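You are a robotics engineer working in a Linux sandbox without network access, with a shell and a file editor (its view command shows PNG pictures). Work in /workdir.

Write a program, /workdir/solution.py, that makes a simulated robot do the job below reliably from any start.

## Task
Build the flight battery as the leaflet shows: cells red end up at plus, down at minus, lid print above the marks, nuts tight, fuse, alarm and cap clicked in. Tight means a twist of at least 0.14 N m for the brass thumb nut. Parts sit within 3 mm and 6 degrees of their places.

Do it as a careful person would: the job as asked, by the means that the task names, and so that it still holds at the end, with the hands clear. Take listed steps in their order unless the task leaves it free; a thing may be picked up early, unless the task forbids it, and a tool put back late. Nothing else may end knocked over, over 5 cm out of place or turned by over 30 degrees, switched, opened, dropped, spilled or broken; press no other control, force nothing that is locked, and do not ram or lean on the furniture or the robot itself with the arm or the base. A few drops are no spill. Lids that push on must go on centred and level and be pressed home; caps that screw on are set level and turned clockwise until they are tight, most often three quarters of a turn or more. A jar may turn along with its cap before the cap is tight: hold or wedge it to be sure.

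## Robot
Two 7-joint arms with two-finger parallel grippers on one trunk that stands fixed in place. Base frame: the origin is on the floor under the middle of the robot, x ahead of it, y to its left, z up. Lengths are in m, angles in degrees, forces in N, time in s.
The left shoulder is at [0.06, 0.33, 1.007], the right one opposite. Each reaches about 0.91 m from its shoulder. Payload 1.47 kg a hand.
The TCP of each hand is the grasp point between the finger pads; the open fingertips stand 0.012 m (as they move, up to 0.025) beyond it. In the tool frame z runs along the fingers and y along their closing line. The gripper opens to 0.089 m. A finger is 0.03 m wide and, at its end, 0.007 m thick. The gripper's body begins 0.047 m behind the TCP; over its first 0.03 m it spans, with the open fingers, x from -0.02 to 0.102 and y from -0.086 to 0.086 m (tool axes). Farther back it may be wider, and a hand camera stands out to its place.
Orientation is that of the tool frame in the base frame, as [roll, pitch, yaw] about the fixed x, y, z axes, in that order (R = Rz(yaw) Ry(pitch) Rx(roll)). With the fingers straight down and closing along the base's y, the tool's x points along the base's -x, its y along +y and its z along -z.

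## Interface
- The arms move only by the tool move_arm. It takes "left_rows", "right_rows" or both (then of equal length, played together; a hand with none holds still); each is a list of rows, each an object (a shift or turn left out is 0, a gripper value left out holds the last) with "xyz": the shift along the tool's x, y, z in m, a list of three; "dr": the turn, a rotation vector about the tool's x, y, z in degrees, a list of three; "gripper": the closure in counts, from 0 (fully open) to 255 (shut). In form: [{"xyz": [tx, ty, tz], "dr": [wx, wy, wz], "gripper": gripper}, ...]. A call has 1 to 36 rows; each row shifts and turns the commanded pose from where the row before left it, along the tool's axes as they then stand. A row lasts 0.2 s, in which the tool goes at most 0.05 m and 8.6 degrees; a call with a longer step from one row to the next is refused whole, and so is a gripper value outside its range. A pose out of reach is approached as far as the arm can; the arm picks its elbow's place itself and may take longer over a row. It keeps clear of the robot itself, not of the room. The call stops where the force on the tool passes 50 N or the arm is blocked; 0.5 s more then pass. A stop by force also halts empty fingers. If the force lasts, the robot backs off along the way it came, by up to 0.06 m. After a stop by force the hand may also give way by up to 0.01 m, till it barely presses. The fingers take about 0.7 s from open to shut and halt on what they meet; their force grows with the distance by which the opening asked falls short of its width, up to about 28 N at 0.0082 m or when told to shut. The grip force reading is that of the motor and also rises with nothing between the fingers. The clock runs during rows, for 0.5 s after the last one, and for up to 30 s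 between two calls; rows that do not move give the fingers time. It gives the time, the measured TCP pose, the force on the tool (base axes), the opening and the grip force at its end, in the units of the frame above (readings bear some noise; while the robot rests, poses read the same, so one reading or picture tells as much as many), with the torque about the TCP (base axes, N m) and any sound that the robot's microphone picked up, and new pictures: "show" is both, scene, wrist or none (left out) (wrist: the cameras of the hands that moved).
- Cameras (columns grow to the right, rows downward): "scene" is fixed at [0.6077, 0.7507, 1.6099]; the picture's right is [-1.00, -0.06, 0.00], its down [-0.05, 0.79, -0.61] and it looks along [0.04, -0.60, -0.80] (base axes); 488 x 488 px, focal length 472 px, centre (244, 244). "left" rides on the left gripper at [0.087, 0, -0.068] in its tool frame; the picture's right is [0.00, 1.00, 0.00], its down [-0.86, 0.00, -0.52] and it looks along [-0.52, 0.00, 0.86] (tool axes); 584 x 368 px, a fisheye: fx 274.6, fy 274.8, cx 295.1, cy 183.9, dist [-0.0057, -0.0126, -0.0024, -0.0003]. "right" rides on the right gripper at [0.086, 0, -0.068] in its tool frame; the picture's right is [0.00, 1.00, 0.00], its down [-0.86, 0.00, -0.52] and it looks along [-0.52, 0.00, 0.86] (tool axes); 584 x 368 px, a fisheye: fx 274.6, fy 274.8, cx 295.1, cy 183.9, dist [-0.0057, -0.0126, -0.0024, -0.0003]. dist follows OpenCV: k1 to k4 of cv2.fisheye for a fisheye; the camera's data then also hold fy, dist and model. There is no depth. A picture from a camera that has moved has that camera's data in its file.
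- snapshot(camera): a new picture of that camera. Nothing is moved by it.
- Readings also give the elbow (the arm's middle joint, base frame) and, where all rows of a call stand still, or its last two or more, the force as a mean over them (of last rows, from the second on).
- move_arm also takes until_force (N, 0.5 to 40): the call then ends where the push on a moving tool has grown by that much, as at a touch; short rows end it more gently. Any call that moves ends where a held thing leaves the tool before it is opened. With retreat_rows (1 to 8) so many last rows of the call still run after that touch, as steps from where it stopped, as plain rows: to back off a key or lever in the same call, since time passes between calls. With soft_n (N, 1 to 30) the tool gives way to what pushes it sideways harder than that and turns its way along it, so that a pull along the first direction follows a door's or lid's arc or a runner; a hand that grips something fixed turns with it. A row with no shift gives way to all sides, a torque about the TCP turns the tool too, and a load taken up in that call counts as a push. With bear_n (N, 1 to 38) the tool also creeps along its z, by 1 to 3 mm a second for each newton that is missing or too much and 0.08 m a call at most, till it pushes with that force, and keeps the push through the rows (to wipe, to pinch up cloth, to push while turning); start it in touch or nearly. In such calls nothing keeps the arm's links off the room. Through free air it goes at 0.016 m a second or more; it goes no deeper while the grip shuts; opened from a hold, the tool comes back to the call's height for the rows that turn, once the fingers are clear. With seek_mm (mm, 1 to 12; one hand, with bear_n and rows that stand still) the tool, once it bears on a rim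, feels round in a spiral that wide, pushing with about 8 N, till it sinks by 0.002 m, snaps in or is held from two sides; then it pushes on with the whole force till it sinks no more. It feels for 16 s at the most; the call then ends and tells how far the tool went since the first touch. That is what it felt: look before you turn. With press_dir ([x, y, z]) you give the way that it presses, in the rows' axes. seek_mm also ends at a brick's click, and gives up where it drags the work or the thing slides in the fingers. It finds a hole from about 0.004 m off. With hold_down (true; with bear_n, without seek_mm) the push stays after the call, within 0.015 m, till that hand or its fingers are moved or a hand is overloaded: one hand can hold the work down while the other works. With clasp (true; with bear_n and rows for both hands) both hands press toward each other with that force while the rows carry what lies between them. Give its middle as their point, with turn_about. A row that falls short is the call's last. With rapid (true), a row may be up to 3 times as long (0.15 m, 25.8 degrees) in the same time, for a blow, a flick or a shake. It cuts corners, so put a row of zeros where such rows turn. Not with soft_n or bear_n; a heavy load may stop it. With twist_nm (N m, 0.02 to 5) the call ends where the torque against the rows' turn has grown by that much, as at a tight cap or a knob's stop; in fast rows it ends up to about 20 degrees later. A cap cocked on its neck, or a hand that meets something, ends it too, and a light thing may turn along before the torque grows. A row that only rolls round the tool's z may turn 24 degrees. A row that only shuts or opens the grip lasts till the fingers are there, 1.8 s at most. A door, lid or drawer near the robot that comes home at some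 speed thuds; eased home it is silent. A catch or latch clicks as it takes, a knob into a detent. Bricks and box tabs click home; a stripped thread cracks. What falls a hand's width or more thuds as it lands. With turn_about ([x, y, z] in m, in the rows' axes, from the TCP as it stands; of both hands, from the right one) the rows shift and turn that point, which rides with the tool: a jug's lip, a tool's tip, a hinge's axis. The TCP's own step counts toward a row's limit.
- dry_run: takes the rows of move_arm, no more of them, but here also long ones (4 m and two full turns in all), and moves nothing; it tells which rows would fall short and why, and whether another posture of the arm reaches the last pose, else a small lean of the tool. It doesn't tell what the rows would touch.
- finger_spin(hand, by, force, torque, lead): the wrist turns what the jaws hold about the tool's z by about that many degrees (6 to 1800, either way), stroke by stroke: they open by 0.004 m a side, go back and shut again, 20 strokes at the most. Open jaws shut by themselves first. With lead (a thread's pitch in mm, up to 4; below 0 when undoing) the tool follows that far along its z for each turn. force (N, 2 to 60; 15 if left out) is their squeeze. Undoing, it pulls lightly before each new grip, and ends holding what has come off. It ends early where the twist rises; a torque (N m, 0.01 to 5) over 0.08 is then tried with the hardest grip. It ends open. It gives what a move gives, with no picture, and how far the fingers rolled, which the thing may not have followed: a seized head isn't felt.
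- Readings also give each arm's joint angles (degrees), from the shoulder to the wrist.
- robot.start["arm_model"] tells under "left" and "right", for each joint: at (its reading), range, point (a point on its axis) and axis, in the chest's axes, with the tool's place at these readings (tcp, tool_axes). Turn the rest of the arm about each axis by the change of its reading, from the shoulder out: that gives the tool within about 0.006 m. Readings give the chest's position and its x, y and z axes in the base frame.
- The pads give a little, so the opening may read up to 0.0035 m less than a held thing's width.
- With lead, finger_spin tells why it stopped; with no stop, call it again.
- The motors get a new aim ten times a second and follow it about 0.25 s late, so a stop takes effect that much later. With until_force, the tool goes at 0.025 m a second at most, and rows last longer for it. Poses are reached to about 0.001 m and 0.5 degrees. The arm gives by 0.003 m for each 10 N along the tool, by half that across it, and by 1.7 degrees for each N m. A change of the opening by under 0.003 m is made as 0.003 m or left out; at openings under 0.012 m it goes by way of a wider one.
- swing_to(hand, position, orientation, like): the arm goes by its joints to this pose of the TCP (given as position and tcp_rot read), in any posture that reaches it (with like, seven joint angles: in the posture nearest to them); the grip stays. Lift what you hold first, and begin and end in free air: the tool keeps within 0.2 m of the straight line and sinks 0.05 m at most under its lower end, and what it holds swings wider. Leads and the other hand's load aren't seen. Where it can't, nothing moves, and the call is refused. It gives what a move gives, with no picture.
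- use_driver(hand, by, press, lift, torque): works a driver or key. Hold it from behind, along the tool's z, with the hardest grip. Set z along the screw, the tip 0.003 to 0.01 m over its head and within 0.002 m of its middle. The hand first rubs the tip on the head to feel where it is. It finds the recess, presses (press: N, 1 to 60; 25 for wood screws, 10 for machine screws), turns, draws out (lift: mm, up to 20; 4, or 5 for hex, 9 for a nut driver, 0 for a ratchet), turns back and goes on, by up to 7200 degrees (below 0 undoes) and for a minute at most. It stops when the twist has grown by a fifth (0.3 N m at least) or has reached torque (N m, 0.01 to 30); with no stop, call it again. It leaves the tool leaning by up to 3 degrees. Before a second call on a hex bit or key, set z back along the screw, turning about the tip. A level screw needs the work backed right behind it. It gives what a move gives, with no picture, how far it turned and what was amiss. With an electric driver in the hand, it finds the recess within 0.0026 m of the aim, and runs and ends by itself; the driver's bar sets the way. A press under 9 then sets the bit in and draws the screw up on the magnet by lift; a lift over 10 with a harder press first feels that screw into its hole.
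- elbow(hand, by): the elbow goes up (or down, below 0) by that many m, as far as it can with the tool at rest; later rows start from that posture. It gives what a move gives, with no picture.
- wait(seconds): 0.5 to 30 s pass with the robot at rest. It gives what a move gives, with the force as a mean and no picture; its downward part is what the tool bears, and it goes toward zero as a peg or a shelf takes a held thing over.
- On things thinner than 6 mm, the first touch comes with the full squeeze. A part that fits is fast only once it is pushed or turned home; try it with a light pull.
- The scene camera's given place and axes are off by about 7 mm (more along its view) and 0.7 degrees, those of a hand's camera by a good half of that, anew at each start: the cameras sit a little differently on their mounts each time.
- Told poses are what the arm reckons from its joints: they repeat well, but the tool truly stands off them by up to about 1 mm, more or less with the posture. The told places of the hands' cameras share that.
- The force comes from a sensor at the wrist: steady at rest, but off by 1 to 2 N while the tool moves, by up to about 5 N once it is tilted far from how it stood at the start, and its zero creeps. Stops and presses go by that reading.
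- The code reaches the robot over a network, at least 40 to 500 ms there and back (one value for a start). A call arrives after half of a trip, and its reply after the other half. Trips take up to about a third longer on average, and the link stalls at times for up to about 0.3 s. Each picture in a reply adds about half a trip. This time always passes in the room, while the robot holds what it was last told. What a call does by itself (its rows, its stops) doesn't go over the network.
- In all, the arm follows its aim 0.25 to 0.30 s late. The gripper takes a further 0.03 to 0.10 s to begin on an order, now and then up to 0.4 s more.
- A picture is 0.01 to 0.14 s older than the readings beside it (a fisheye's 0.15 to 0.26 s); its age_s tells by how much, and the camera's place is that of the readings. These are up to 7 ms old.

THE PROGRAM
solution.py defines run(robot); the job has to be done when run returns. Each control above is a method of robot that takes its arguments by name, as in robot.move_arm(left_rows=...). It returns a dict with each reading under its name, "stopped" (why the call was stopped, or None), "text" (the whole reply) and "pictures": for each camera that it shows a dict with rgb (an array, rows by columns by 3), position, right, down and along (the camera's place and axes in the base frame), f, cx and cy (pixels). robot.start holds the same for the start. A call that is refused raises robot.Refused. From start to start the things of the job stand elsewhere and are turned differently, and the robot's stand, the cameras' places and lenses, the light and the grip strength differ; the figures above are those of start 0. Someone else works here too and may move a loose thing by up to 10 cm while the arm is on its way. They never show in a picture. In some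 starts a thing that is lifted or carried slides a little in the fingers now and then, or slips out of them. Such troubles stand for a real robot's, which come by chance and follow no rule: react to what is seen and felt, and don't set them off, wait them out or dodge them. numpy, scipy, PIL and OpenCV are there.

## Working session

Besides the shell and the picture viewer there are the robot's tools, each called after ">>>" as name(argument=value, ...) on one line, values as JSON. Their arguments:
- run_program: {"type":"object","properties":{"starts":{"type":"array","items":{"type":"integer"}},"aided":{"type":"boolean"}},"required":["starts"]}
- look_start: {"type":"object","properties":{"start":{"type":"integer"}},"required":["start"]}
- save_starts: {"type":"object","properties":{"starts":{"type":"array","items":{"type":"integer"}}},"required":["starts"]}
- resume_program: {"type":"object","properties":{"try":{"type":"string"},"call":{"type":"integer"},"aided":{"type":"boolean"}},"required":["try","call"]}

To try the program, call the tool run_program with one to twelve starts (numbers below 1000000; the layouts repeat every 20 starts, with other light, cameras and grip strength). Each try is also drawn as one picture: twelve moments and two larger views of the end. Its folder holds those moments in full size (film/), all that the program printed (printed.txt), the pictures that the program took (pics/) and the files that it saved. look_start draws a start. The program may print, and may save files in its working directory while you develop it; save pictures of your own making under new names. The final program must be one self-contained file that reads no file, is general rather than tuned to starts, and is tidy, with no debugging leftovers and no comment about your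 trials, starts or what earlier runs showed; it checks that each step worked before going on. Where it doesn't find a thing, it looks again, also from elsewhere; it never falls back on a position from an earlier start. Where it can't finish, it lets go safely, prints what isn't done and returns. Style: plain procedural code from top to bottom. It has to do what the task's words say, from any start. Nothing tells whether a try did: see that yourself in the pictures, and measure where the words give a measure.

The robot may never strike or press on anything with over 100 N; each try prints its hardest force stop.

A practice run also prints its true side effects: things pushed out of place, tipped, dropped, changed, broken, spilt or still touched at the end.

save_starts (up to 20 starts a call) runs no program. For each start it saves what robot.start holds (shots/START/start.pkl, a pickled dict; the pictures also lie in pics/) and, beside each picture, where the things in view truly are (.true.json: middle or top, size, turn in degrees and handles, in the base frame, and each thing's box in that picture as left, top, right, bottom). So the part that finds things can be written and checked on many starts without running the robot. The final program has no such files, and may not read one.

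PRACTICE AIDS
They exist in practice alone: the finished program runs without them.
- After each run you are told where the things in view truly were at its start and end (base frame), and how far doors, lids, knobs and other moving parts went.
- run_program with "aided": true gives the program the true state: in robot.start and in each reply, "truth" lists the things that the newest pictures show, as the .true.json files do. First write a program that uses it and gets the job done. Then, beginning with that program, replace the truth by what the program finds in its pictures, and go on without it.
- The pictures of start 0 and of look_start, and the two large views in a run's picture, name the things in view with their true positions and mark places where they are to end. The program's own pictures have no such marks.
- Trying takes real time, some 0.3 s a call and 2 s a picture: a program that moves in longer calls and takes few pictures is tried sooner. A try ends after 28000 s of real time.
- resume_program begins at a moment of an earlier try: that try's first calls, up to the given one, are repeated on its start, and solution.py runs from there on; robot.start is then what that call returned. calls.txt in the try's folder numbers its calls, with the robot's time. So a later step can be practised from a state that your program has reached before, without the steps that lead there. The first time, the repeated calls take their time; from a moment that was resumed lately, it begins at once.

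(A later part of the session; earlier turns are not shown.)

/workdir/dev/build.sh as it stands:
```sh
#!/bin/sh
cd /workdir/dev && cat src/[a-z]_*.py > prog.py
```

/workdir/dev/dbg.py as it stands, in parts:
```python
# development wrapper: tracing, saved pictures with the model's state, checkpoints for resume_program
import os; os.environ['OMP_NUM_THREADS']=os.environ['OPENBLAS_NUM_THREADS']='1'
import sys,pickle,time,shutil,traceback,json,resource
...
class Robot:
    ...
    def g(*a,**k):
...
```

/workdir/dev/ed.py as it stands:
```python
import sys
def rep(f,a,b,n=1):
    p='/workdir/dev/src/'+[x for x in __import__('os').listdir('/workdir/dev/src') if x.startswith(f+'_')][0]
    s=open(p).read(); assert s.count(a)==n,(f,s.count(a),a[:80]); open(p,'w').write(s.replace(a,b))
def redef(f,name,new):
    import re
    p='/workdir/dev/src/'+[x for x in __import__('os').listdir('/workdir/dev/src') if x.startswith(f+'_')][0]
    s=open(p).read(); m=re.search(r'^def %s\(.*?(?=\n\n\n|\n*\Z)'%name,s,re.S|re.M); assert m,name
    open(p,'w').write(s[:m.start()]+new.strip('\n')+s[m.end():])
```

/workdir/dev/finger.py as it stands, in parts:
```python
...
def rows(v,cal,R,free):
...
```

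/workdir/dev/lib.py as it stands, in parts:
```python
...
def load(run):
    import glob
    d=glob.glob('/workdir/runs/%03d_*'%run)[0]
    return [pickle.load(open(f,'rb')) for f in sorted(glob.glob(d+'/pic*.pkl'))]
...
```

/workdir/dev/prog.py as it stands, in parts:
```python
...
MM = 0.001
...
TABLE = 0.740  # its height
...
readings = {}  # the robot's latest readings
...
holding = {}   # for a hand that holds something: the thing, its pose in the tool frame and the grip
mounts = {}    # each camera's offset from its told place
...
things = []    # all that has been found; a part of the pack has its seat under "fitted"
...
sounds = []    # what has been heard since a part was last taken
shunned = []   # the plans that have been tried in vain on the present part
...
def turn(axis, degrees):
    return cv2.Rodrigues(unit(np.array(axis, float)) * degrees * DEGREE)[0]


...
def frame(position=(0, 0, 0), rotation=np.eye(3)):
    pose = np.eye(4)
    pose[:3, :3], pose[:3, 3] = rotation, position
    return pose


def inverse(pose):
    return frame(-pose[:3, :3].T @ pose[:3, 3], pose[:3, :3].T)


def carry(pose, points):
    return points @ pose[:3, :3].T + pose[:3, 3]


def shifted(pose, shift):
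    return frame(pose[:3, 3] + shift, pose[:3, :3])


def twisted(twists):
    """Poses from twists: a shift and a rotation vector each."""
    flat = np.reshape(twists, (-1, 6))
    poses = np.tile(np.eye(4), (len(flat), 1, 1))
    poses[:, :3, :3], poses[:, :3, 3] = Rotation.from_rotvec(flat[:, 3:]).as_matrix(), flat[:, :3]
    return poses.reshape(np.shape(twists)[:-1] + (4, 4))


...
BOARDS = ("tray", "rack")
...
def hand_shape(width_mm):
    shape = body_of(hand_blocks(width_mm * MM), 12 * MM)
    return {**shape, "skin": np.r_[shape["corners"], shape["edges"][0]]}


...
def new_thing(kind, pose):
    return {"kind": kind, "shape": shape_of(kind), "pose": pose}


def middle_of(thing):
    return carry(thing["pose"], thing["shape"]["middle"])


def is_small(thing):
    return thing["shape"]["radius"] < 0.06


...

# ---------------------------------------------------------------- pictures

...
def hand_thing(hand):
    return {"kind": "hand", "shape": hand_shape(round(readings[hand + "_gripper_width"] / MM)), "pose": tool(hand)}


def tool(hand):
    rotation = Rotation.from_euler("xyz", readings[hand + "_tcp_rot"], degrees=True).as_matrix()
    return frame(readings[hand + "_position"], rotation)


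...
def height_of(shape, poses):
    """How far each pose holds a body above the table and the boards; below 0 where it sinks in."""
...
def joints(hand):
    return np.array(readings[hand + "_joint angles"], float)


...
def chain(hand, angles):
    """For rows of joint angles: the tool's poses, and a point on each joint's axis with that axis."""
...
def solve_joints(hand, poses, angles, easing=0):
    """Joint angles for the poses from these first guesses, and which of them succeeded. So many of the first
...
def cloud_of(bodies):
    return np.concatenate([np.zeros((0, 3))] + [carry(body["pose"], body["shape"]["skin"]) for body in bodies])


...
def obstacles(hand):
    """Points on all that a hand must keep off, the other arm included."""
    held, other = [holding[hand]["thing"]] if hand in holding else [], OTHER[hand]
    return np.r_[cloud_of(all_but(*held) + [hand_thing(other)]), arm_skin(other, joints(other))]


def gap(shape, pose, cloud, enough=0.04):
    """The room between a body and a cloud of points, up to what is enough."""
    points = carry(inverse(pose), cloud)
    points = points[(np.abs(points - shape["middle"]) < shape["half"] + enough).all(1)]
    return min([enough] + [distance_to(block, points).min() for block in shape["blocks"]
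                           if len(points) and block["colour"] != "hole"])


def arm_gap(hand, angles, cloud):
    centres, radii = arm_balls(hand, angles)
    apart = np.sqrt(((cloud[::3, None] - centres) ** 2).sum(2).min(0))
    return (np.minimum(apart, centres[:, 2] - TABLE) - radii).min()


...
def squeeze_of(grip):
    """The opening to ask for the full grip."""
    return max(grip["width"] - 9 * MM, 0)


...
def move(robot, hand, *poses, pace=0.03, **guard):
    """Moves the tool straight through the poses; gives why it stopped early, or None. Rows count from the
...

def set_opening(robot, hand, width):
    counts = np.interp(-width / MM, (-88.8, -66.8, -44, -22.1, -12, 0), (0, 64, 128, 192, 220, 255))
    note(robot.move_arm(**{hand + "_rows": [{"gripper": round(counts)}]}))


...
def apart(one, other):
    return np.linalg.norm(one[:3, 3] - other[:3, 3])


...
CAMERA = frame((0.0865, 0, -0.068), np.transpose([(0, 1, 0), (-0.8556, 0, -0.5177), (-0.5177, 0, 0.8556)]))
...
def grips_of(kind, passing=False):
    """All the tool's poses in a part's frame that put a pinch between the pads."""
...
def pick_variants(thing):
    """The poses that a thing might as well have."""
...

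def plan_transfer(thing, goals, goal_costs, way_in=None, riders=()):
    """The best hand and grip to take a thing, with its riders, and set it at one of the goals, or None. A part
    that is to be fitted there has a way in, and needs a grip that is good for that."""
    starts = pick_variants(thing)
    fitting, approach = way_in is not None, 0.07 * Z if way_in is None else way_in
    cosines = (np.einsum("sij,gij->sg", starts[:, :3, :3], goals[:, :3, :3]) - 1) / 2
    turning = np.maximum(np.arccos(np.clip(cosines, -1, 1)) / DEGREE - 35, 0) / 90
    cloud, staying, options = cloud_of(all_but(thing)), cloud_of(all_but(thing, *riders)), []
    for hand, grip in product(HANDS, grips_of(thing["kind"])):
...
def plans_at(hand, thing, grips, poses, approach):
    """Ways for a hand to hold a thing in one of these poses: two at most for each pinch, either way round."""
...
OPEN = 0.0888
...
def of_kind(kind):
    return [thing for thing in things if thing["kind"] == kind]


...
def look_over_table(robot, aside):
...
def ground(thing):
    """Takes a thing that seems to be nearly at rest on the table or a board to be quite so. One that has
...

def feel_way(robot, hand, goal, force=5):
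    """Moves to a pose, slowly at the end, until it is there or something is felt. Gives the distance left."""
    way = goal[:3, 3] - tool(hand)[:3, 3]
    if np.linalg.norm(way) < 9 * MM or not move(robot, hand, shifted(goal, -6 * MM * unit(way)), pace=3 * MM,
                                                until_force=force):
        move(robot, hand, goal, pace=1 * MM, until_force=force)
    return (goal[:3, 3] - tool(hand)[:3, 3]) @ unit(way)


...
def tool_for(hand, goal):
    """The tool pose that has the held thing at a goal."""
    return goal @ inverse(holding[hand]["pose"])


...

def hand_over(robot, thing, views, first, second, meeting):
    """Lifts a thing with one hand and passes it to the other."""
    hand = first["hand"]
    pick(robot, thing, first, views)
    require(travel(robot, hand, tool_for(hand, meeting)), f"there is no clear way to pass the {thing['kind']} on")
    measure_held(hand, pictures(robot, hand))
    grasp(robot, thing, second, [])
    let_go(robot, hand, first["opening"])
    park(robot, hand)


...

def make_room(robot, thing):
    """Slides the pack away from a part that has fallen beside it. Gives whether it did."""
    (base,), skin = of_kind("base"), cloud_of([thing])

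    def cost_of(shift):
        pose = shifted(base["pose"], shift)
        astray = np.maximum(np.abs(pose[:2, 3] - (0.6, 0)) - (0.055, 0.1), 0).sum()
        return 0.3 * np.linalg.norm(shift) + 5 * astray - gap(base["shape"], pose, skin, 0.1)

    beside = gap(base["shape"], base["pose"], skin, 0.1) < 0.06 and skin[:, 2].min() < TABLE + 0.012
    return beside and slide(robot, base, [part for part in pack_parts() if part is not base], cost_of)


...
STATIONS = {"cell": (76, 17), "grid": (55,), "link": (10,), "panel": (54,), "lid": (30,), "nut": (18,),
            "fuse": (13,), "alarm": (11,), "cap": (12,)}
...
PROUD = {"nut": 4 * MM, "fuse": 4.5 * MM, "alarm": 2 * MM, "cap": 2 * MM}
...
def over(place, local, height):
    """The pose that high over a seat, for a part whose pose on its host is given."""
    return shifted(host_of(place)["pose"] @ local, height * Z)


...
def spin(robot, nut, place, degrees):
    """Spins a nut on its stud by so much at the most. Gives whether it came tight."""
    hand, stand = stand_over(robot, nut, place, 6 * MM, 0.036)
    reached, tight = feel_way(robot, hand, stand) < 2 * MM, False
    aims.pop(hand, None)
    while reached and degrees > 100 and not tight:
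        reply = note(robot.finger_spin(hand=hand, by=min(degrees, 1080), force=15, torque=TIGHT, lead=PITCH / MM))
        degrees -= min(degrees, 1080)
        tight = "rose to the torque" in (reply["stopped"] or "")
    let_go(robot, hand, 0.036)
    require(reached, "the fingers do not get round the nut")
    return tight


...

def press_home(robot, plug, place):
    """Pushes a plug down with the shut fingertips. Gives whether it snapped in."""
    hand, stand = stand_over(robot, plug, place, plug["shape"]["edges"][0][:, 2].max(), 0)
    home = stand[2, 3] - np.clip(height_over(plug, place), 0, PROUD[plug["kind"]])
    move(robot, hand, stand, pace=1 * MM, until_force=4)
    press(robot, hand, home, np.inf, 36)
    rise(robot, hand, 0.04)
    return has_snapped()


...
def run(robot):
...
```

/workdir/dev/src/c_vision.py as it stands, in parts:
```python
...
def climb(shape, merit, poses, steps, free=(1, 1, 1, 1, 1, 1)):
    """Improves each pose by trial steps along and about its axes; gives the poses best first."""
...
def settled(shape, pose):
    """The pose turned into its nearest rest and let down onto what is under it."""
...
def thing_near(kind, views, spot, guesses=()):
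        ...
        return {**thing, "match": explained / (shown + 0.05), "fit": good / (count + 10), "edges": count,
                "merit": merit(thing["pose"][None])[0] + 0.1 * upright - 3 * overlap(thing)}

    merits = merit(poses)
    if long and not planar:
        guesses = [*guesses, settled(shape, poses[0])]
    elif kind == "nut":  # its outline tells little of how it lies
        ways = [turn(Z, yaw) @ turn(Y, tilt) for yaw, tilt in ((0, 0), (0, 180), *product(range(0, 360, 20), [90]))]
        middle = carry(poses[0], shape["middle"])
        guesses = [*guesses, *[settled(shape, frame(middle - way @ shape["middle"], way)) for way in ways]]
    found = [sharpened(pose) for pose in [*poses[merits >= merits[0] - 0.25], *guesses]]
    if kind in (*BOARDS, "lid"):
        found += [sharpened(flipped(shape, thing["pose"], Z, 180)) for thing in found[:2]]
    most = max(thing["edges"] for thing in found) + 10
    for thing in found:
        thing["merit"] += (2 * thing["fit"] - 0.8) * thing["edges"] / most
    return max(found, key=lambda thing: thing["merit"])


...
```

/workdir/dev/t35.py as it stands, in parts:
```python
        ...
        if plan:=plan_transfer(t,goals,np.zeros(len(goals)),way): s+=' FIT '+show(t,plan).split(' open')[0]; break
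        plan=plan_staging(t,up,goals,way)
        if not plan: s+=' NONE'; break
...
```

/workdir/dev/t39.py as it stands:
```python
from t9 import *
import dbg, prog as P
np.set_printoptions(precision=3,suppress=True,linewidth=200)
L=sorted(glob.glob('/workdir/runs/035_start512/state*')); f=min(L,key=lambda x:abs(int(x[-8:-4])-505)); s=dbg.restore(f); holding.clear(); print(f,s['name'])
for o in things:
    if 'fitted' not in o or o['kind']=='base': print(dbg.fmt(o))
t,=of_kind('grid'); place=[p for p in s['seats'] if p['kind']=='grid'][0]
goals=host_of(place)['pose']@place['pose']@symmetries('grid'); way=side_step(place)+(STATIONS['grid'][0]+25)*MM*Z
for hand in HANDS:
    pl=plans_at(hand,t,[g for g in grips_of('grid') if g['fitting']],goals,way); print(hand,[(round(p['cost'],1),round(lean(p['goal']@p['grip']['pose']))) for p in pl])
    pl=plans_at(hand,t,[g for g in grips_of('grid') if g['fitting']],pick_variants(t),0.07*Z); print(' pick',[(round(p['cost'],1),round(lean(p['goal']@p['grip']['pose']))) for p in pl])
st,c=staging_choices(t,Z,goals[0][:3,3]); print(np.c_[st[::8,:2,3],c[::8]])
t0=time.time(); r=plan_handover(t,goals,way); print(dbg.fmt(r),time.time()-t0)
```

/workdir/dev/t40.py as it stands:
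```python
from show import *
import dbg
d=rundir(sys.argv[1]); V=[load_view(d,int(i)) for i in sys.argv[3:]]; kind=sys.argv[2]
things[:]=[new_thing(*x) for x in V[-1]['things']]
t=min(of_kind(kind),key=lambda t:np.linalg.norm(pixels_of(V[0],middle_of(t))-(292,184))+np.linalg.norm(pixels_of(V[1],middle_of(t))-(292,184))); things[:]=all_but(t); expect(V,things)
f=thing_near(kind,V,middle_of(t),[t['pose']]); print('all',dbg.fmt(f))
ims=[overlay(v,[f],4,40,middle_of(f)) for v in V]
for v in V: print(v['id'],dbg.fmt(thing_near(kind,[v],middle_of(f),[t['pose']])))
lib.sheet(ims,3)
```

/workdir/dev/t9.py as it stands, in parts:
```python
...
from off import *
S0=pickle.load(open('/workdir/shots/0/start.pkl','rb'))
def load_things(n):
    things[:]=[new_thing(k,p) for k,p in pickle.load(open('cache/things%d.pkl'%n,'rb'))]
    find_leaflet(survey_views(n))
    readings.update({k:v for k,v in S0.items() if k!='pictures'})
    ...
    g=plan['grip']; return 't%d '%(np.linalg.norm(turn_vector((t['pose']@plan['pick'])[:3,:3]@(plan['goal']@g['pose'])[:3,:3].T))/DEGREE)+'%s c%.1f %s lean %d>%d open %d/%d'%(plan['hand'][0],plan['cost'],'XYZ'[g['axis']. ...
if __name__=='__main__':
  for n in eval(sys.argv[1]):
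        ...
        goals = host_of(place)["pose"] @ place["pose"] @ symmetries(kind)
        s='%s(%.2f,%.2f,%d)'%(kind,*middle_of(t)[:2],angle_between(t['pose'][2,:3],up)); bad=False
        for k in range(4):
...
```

```bash
cd /workdir/dev; cat > /tmp/e1.py <<'EOF'
from ed import *
rep('c','''        middle = carry(poses[0], shape["middle"])
        guesses = [*guesses, *[settled(shape, frame(middle - way @ shape["middle"], way)) for way in ways]]
''','''        rests = [settled(shape, frame(carry(poses[0], shape["middle"]) - way @ shape["middle"], way)) for way in ways]
        guesses = [*guesses, *climb(shape, merit, np.array(rests), np.array([2, 1, 0.5]) * MM, (1, 1, 1, 0, 0, 0))]
''')
EOF
PYTHONPATH=. python3 /tmp/e1.py; ./build.sh; sed -i 's/plan=plan_staging(t,up,goals,way)/plan=plan_staging(t,up,goals,way)[0]/' t35.py; python3 t40.py 035_518 nut 402 403 404 | head -1; python3 t40.py 034_418 nut 294 295 296 | head -1; cat >> t39.py <<'EOF'
A=plans_at('right',t,grips_of('grid',True),pick_variants(t),0.07*Z); B=plans_at('left',t,[g for g in grips_of('grid') if g['fitting']],goals,way)
for a in A:
  print(a['grip']['spot']*1000,a['grip']['pose'][:3,2].round(2),a['grip']['pose'][:3,0].round(1),round(a['cost'],1),end=' : ')
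  for b in B:
    sh=[hand_shape(round(p['opening']/MM)) for p in (a,b)]
    print('%.0f'%(1000*gap(sh[0],a['grip']['pose'],carry(b['grip']['pose'],sh[1]['skin']))),end=' ')
  print()
for b in B: print(b['grip']['pose'][:3,2].round(2),b['grip']['pose'][:3,0].round(1))
EOF
python3 t39.py | tail -24
```

```text
all nut[578.7 -27.1 748.5] up[-1.   -0.01  0.03] yaw-156.4 m0.71 f0.59
all nut[591.9 173.  749.7] up[-1.   -0.01 -0.05] yaw-106.8 m0.58 f0.56
right []
 pick [(np.float64(0.1), 0), (np.float64(0.1), 0), (np.float64(1.7), 24), (np.float64(1.7), 24)]
[[ 0.73   0.12   1.114]
 [ 0.61  -0.45   2.571]
 [ 0.67  -0.45   3.621]
 [ 0.73  -0.39   2.241]
 [ 0.67   0.15   2.991]
 [ 0.73  -0.45   3.921]
 [ 0.61   0.18   2.698]
 [ 0.55  -0.42   3.603]
 [ 0.67  -0.39   6.441]]
None 1.1346759796142578
[-68.   0.   5.] [ 0.  0. -1.] [-1.  0.  0.] 0.3 : -31 -23 -13 -30 
[-68.   0.   5.] [ 0.  0. -1.] [ 1. -0.  0.] 0.3 : -31 -23 -18 -30 
[68.  0.  5.] [ 0.  0. -1.] [-1.  0.  0.] 0.3 : -23 -31 -20 -20 
[68.  0.  5.] [ 0.  0. -1.] [ 1. -0.  0.] 0.3 : -23 -31 -22 -24 
[-45.   0.   5.] [ 0.  0. -1.] [ 1. -0.  0.] 0.4 : -31 -23 -14 -30 
[-45.   0.   5.] [ 0.  0. -1.] [-1.  0.  0.] 0.4 : -31 -23 -6 -30 
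[45.  0.  5.] [ 0.  0. -1.] [ 1. -0.  0.] 0.4 : -23 -31 -23 -29 
[45.  0.  5.] [ 0.  0. -1.] [-1.  0.  0.] 0.4 : -23 -31 -23 -29 
[ 0.  0. -1.] [-1.  0.  0.]
[ 0.  0. -1.] [ 1. -0.  0.]
[-0.41  0.   -0.91] [ 0.9  0.  -0.4]
[-0.41  0.   -0.91] [-0.9  0.   0.4]
```

```bash
cd /workdir/dev; cat > t42.py <<'EOF'
from t9 import *
for n in range(20):
    load_things(n); g=lambda k:of_kind(k)[0]; f=lambda t:'%.2f %5.2f %4d'%(*middle_of(t)[:2],np.degrees(np.arctan2(t['pose'][1,0],t['pose'][0,0])))
    print(n,'|',' | '.join(f(g(k)) for k in('tray','rack','base','grid','lid')),'|',' '.join('%.2f,%.2f'%tuple(middle_of(g(k))[:2]) for k in SOCKETS),'|',f(g('leaflet')) if of_kind('leaflet') else '')
EOF
python3 t42.py
```

```text
0 | 0.69 -0.29  -92 | 0.67  0.26  -95 | 0.68  0.02  111 | 0.74 -0.29   87 | 0.86 -0.31  110 | 0.65,-0.38 0.68,-0.23 0.67,-0.28 | 1.00  0.06  -10
1 | 0.73 -0.26  -98 | 0.70  0.26  -85 | 0.65  0.01   58 | 0.78  0.01   90 | 0.85 -0.28  -98 | 0.62,-0.32 0.73,-0.12 0.68,-0.27 | 1.05 -0.01    5
2 | 0.68 -0.25  -90 | 0.68  0.30  -84 | 0.63  0.08  153 | 0.72 -0.38  103 | 0.80 -0.25  -90 | 0.65,-0.30 0.63,-0.08 0.65,-0.24 | 0.99 -0.06   -5
3 | 0.74 -0.36  -84 | 0.68  0.24  -90 | 0.70 -0.05    3 | 0.79 -0.36   95 | 0.85 -0.35  -84 | 0.69,-0.41 0.63,-0.17 0.65,-0.34 | 0.97  0.02   11
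4 | 0.69 -0.25  -90 | 0.69  0.27  -93 | 0.69  0.02 -175 | 0.71 -0.28   79 | 0.83 -0.24 -122 | 0.64,-0.30 0.61,-0.10 0.61,-0.15 | 0.99  0.12   -2
5 | 0.72 -0.27  -97 | 0.74  0.30  -79 | 0.67  0.02  -32 | 0.77 -0.27  -97 | 0.90 -0.26  171 | 0.65,-0.40 0.66,-0.12 0.71,-0.22 | 1.03  0.13    3
6 | 0.69 -0.33  -87 | 0.71  0.31  -98 | 0.64  0.05   68 | 0.78 -0.14  169 | 0.90 -0.33  169 | 0.60,-0.44 0.65,-0.28 0.73,-0.34 | 1.01  0.01   -4
7 | 0.70 -0.22  -78 | 0.74  0.33  -95 | 0.62  0.09  176 | 0.75 -0.21  -78 | 0.82 -0.20  -78 | 0.73,-0.31 0.61,-0.11 0.66,-0.24 | 1.03  0.02   -3
8 | 0.70 -0.17 -102 | 0.73  0.38  -84 | 0.65  0.14   88 | 0.75 -0.23   88 | 0.90 -0.22 -163 | 0.65,-0.29 0.48,0.32 0.65,-0.16 | 1.03  0.17    1
9 | 0.64 -0.29  -90 | 0.73  0.30  -79 | 0.69  0.04   44 | 0.69 -0.29   89 | 0.76 -0.29  -90 | 0.56,-0.34 0.56,-0.16 0.61,-0.23 | 1.01  0.15    4
10 | 0.67 -0.26  -86 | 0.72  0.24  -73 | 0.68 -0.03    4 | 0.72 -0.26   93 | 0.77 -0.25  -86 | 0.63,-0.35 0.65,-0.13 0.64,-0.26 | 1.04 -0.00    1
11 | 0.72 -0.29  -89 | 0.66  0.18  -88 | 0.68 -0.04   12 | 0.77 -0.29  -89 | 0.89 -0.34   90 | 0.62,-0.36 0.65,-0.15 0.65,-0.29 | 0.99  0.03   -8
12 | 0.70 -0.13  -86 | 0.69  0.36 -105 | 0.72  0.14   -4 | 0.75 -0.13  -86 | 0.81 -0.12  -86 | 0.60,-0.30 0.67,-0.09 0.61,-0.12 | 1.04  0.21   -7
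13 | 0.71 -0.23  -96 | 0.74  0.35  -87 | 0.70  0.07  -71 | 0.52 -0.15   92 | 0.83 -0.25  -96 | 0.68,-0.25 0.68,-0.16 0.66,-0.20 | 1.03  0.00    5
14 | 0.70 -0.25  -92 | 0.73  0.38 -102 | 0.59  0.01  -88 | 0.70  0.02   61 | 0.84 -0.28  -70 | 0.61,-0.29 0.61,-0.14 0.61,-0.25 | 1.04  0.14    6
15 | 0.66 -0.35  -97 | 0.72  0.28  -75 | 0.65 -0.01   -9 | 0.70 -0.43   91 | 0.79 -0.35  -90 | 0.66,-0.37 0.71,-0.25 0.60,-0.32 | 0.99 -0.10    3
16 | 0.70 -0.33  -91 | 0.70  0.23  -91 | 0.65 -0.07  -75 | 0.75 -0.21  -99 | 0.81 -0.33  -91 | 0.70,-0.54 0.76,-0.16 0.61,-0.33 | 1.01 -0.17   -5
17 | 0.70 -0.30  -84 | 0.71  0.25  -97 | 0.66 -0.02   90 | 0.80 -0.11 -134 | 0.89 -0.30   -8 | 0.71,-0.35 0.70,-0.19 0.60,-0.22 | 1.01 -0.02   -6
18 | 0.71 -0.27  -86 | 0.71  0.38  -89 | 0.70  0.15  161 | 0.76 -0.40  -78 | 0.83 -0.27  -86 | 0.67,-0.37 0.68,-0.24 0.65,-0.28 | 1.04  0.09    8
19 | 0.71 -0.39 -103 | 0.72  0.26  -97 | 0.68 -0.07  148 | 0.71 -0.54   77 | 0.85 -0.36    4 | 0.66,-0.41 0.65,-0.19 0.70,-0.31 | 1.03 -0.08    2
```

```bash
cd /workdir/dev; cat > fake.py <<'EOF'
# kinematics-only harness: real planning code, perfect vision, synthetic layouts (seed>=20) or the cached ones (<20)
import os; os.environ['OMP_NUM_THREADS']=os.environ['OPENBLAS_NUM_THREADS']='1'
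import sys,pickle,time,traceback,collections,numpy as np,cv2
cv2.setNumThreads(1)
import prog as P, dbg
from prog import *
S0={k:v for k,v in pickle.load(open('/workdir/shots/0/start.pkl','rb')).items() if k!='pictures'}
def cached(n): return [new_thing(k,p) for k,p in pickle.load(open('cache/things%d.pkl'%n,'rb'))]
def yawed(spot,yaw): return frame(spot,turn(Z,yaw))@frame(-np.array(spot))
def free(t):
    c=carry(t['pose'],t['shape']['corners']); m=middle_of(t)
    return c[:,0].min()>0.484 and c[:,0].max()<(0.9 if is_small(t) else 1.0) and m[0]<0.9 and np.abs(c[:,1]).max()<0.62 and gap(t['shape'],t['pose'],(lambda q:q[q[:,2]>c[:,2].min()+0.002])(cloud_of(things)))>0.003
def flat_on(t):
    c=carry(t['pose'],t['shape']['corners'])
    for b in things:
        if b['kind'] in BOARDS:
            e=(np.abs(carry(inverse(b['pose']),c)[:,:2])-b['shape']['blocks'][0]['half'][:2]).max(1)
            if e.min()<0.002 and e.max()>0 and (t['kind']=='base' or e.mean()>-0.01) or t['kind']=='base' and e.min()<0.004: return False
    return True
def layout(seed):
    rng=np.random.default_rng(seed); things.clear(); c=rng.uniform(-0.17,0.2)
    if seed<20: things[:]=cached(seed); [ground(t) for t in things]; return
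    R,L=cached(rng.integers(20)),cached(rng.integers(20))
    for src,kind,y in((R,'tray',0.55*c-0.28),(L,'rack',0.5*c+0.28)):
        b=[t for t in src if t['kind']==kind][0]
        new=frame((rng.uniform(0.655,0.745),y+rng.uniform(-0.035,0.035),TABLE),turn(Z,-90+rng.uniform(-16,16)))
        for t in src: t['pose']=new@inverse(b['pose'])@t['pose'] if t is not b else t['pose']
        b['pose']=new; things.append(b)
    things.append(new_thing('leaflet',frame((rng.uniform(0.9,0.97),c,TABLE),turn(Z,rng.uniform(-10,10)))@frame(rotation=turn(Y,30))))
    rack=of_kind('rack')[0]; loose=[]
    for t in L:
        loc=carry(inverse(rack['pose']),middle_of(t))*1000
        held=t['kind']=='cell' and min(np.hypot(loc[0]-x,loc[1]-y) for x in(-60,0,60) for y in(-110,-45))<5
        if t['kind']=='panel' or held: things.append(t)
        elif t['kind']=='cell': loose.append(t)
    base=new_thing('base',frame((rng.uniform(0.6,0.71),0.6*c+0.02+rng.uniform(-0.03,0.03),TABLE),turn(Z,rng.uniform(0,360))))
    for t in [base]+[t for k in('lid','grid','fuse','alarm','cap','link','nut') for t in R if t['kind']==k]+loose:
        p0=t['pose']; m=middle_of(t)
        if t['kind']=='alarm' and m[1]>0.2: p0=shifted(p0,middle_of(things[0])-m); m=middle_of(things[0])
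        for k in range(400):
            p=p0 if k==0 and rng.random()<0.5 else shifted(yawed(m,rng.uniform(0,360))@p0,np.r_[rng.uniform(-1,1,2)*((0.02 if t is base else 0.08)+0.0005*k),0])
            t['pose']=settled(t['shape'],p)
            if free(t) and flat_on(t): break
        else: raise Exception('no place')
        things.append(t)
class Fake:
    class Refused(Exception): pass
    def __init__(s): s.start=dict(S0); s.r=dict(S0); s.hits=collections.Counter(); s.calls=0
    def put(s,h,a,pose=None):
        p=chain(h,a[None])[0][0] if pose is None else pose
        s.r[h+'_joint angles']=list(a); s.r[h+'_position']=list(p[:3,3]); s.r[h+'_tcp_rot']=list(Rotation.from_matrix(p[:3,:3]).as_euler('xyz',degrees=True))
    def check(s,h,A,poses,w):
        cloud=obstacles(h); who=[f.name for f in traceback.extract_stack() if f.filename.endswith('prog.py') and f.name not in('move','swing','travel','<genexpr>','set_opening','feel_way')][-1]
        if who in('drag','tilt_in','press_home'): return
        sh=hand_shape(round(w/MM))
        for a,p in zip(A,poses):
            for what,g,lim in(('hand',min(gap(sh,p,cloud,0.002),height_of(sh,p)),-2*MM),('arm',arm_gap(h,a,cloud),-0.015),
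                ('held',gap(holding[h]['thing']['shape'],p@holding[h]['pose'],cloud,0.002) if h in holding and who not in('slide','pick') else 1,-2.5*MM)):
                if g<lim: key='%s:%s:%s'%(what,who,STEP[0]); s.hits[key]=max(s.hits[key],round(-g*1000))
    def reply(s,stopped=None): s.calls+=1; return {**s.r,'stopped':stopped}
    def wait(s,seconds): return s.reply()
    def move_arm(s,left_rows=None,right_rows=None,**kw):
        h='left' if left_rows else 'right'; rows=left_rows or right_rows; p=tool(h); a=joints(h)
        if 'gripper' in rows[0]:
            w=np.interp(rows[0]['gripper'],(0,64,128,192,220,255),(88.8,66.8,44,22.1,12,0))*MM
            if sys._getframe(2).f_code.co_name=='grasp' and w<shunned[-1]['grip']['width'] and shunned[-1]['grip']['width']<=OPEN+MM and abs(w-squeeze_of(shunned[-1]['grip']))<MM: w=shunned[-1]['grip']['width']
            s.r[h+'_gripper_width']=w; s.check(h,[a],[p],w); return s.reply()
        poses=[]
        for r in rows: p=p@twisted(np.r_[r['xyz'],np.radians(r['dr'])]); poses.append(p)
        A=[]; poses=poses[::-1][::2][::-1]
        for p in poses:
            (b,),(ok,)=solve_joints(h,p[None],a[None])
            if not ok and apart(chain(h,b[None])[0][0],p)>0.004: s.hits['short:%s:%s'%(sys._getframe(2).f_code.co_name,STEP[0])]+=1; s.put(h,b); return s.reply()
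            a=b; A.append(a)
        s.check(h,A,poses,s.r[h+'_gripper_width']); s.put(h,a,poses[-1]); return s.reply()
    def swing_to(s,hand,position,orientation,like):
        s.put(hand,np.array(like),frame(position,Rotation.from_euler('xyz',orientation,degrees=True).as_matrix())); return s.reply()
    def finger_spin(s,**kw): return s.reply('rose to the torque')
STEP=['']; EV=[]
def patch():
    P.pictures=lambda robot,*hands:[{'camera':tool(h)@CAMERA,'hand':h} for h in hands]
    P.measure=lambda groups,*a,**k:np.full((len(groups),2),100.)
    P.expect=P.follow_studs=lambda *a:None; P.is_there=P.calibrate=lambda *a:True
    P.thing_near=lambda kind,views,spot,g:{'pose':g[0],'match':1,'fit':1}
    P.take_stock=lambda robot,aside:P.look_over_table(robot,aside)
    P.read_marks=lambda base,views:[1,0,1,0,1,0]
    P.measure_held=lambda hand,views,others=(),doubts=():np.ones(2)
    def sits(thing,place,*a): thing['pose']=over(place,place['pose'],0); return True
    P.sits=sits; P.press=lambda *a:sounds.append('snap') or 0
    def lower(robot,hands,place,local): move(robot,hands[0],tool_for(hands[0],over(place,local,STATIONS[place['kind']][-1]*MM))); move(robot,hands[0],tool_for(hands[0],over(place,local,PROUD.get(place['kind'],0)))); sounds.append('snap')
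    P.lower_in=lower
    sd=P.set_down
    def set_down(robot,hand,goal,release):
        t=holding[hand]['thing']; sd(robot,hand,goal,release); t['pose']=settled(t['shape'],t['pose'])
    P.set_down=set_down
    def wrap(n,f):
        def g(*a,**k):
            if n=='advance': STEP[0]=a[1]['kind']
            elif n!='require': EV.append('%s:%s'%(n,STEP[0]))
            try: return f(*a,**k)
            except Setback as e:
                if not hasattr(e,'seen'): e.seen=1; EV.append('!'+str(e))
                raise
        setattr(P,n,g)
    for n in('advance','require','transfer','hand_over','drag','make_room'): wrap(n,getattr(P,n))
def one(seed):
    for d in(readings,aims,holding,homes,mounts): d.clear()
    readings.update(S0); layout(seed); r=Fake(); EV.clear(); STEP[0]='start'; t0=time.time(); mounts.update(left=np.eye(4),right=np.eye(4))
    try: P.run(r)
    except Exception: print(traceback.format_exc()[-500:])
    ev=collections.Counter(EV); b=of_kind('base')[0]['pose']
    print(seed,'%.0fs'%(time.time()-t0),'%.2f,%.2f,%d'%(*b[:2,3],np.degrees(np.arctan2(b[1,0],b[0,0]))%180),' '.join(k.replace('transfer:','')+('x%d'%n if n>1 else '') for k,n in ev.items() if k!='transfer:start' or n>1),dict(r.hits) or '',flush=True)
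if __name__=='__main__':
    patch()
    for seed in eval(sys.argv[1]): one(seed)
EOF
(timeout 550 python3 fake.py "range(20,30,2)" > f0.txt 2>&1 &  timeout 550 python3 fake.py "range(21,30,2)" > f1.txt 2>&1; wait); cut -c1-400 f0.txt f1.txt
```

```text
20 124s 0.61,-0.03,89 lid nutx2 {'held:insert:grid': 11, 'held:insert:lid': 6, 'held:insert:nut': 3}
22 109s 0.63,0.00,89 lid nut alarm {'held:insert:grid': 11, 'held:insert:lid': 6, 'held:insert:nut': 3}
24 116s 0.61,0.00,89 startx2 fuse cap {'held:insert:grid': 11, 'held:insert:lid': 6, 'held:insert:nut': 3}
26 104s 0.61,0.00,89 nut {'held:insert:grid': 11, 'held:insert:lid': 6, 'held:insert:nut': 3}
28 87s 0.61,0.00,49 lid {'held:insert:grid': 11, 'held:insert:lid': 6, 'held:insert:nut': 3}
21 122s 0.61,0.00,89 startx2 link nut {'held:insert:grid': 11, 'held:insert:lid': 6, 'held:insert:nut': 3}
23 114s 0.61,0.02,89 startx2 lid nutx2 {'held:insert:grid': 11, 'held:insert:lid': 6, 'held:insert:nut': 3}
25 100s 0.61,0.00,119 lid {'held:insert:grid': 11, 'held:insert:lid': 6, 'held:insert:nut': 3}
27 99s 0.63,0.00,99 grid {'held:insert:grid': 11, 'held:insert:lid': 6, 'held:insert:nut': 3}
29 104s 0.61,-0.03,89 startx2 nut {'held:insert:grid': 11, 'held:insert:lid': 6, 'held:insert:nut': 3}
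```

```bash
cd /workdir; ls dev dev/src; wc -l dev/src/*.py
```

```text
dev:
__pycache__
a.png
att.py
att2.py
att3.py
b.png
b.sh
brief.sh
build.sh
c.png
c.sh
cache
cal6.pkl
colours.pkl
d.png
d1.py
d2.py
d3.py
d4.py
dbg.py
dims.py
drop.sh
drops.py
e1.py
ed.py
f0.txt
f1.txt
fake.py
fcal.pkl
finger.py
fitdims.py
full.sh
k.sh
kin.py
lib.py
off.py
prog.py
res.sh
res2.sh
sb.sh
sheet.py
sheet0.png
sheet1.png
sheet2.png
sheet3.png
sheet4.png
show.py
src
src_020
src_021
src_025
src_028
src_033
sw.py
t1.py
t10.py
t11.py
t12.py
t13.py
t14.py
t15.py
t16.py
t17.py
t18.py
t19.py
t2.py
t20.py
t21.py
t22.py
t23.py
t24.py
t25.py
t26.py
t27.py
t28.py
t29.py
t3.py
t30.py
t31.py
t32.py
t33.py
t34.py
t35.py
t36.py
t37.py
t38.py
t39.py
t4.py
t40.py
t41.py
t42.py
t5.py
t6.py
t7.py
t8.py
t9.py
trace.txt
x1.py
x2.py
x3.py
x4.py
zb.py

dev/src:
a_geometry.py
b_shapes.py
c_vision.py
d_motion.py
e_grasps.py
f_handling.py
g_task.py
   250 dev/src/a_geometry.py
   149 dev/src/b_shapes.py
   527 dev/src/c_vision.py
   331 dev/src/d_motion.py
   298 dev/src/e_grasps.py
   441 dev/src/f_handling.py
   494 dev/src/g_task.py
  2490 total
```

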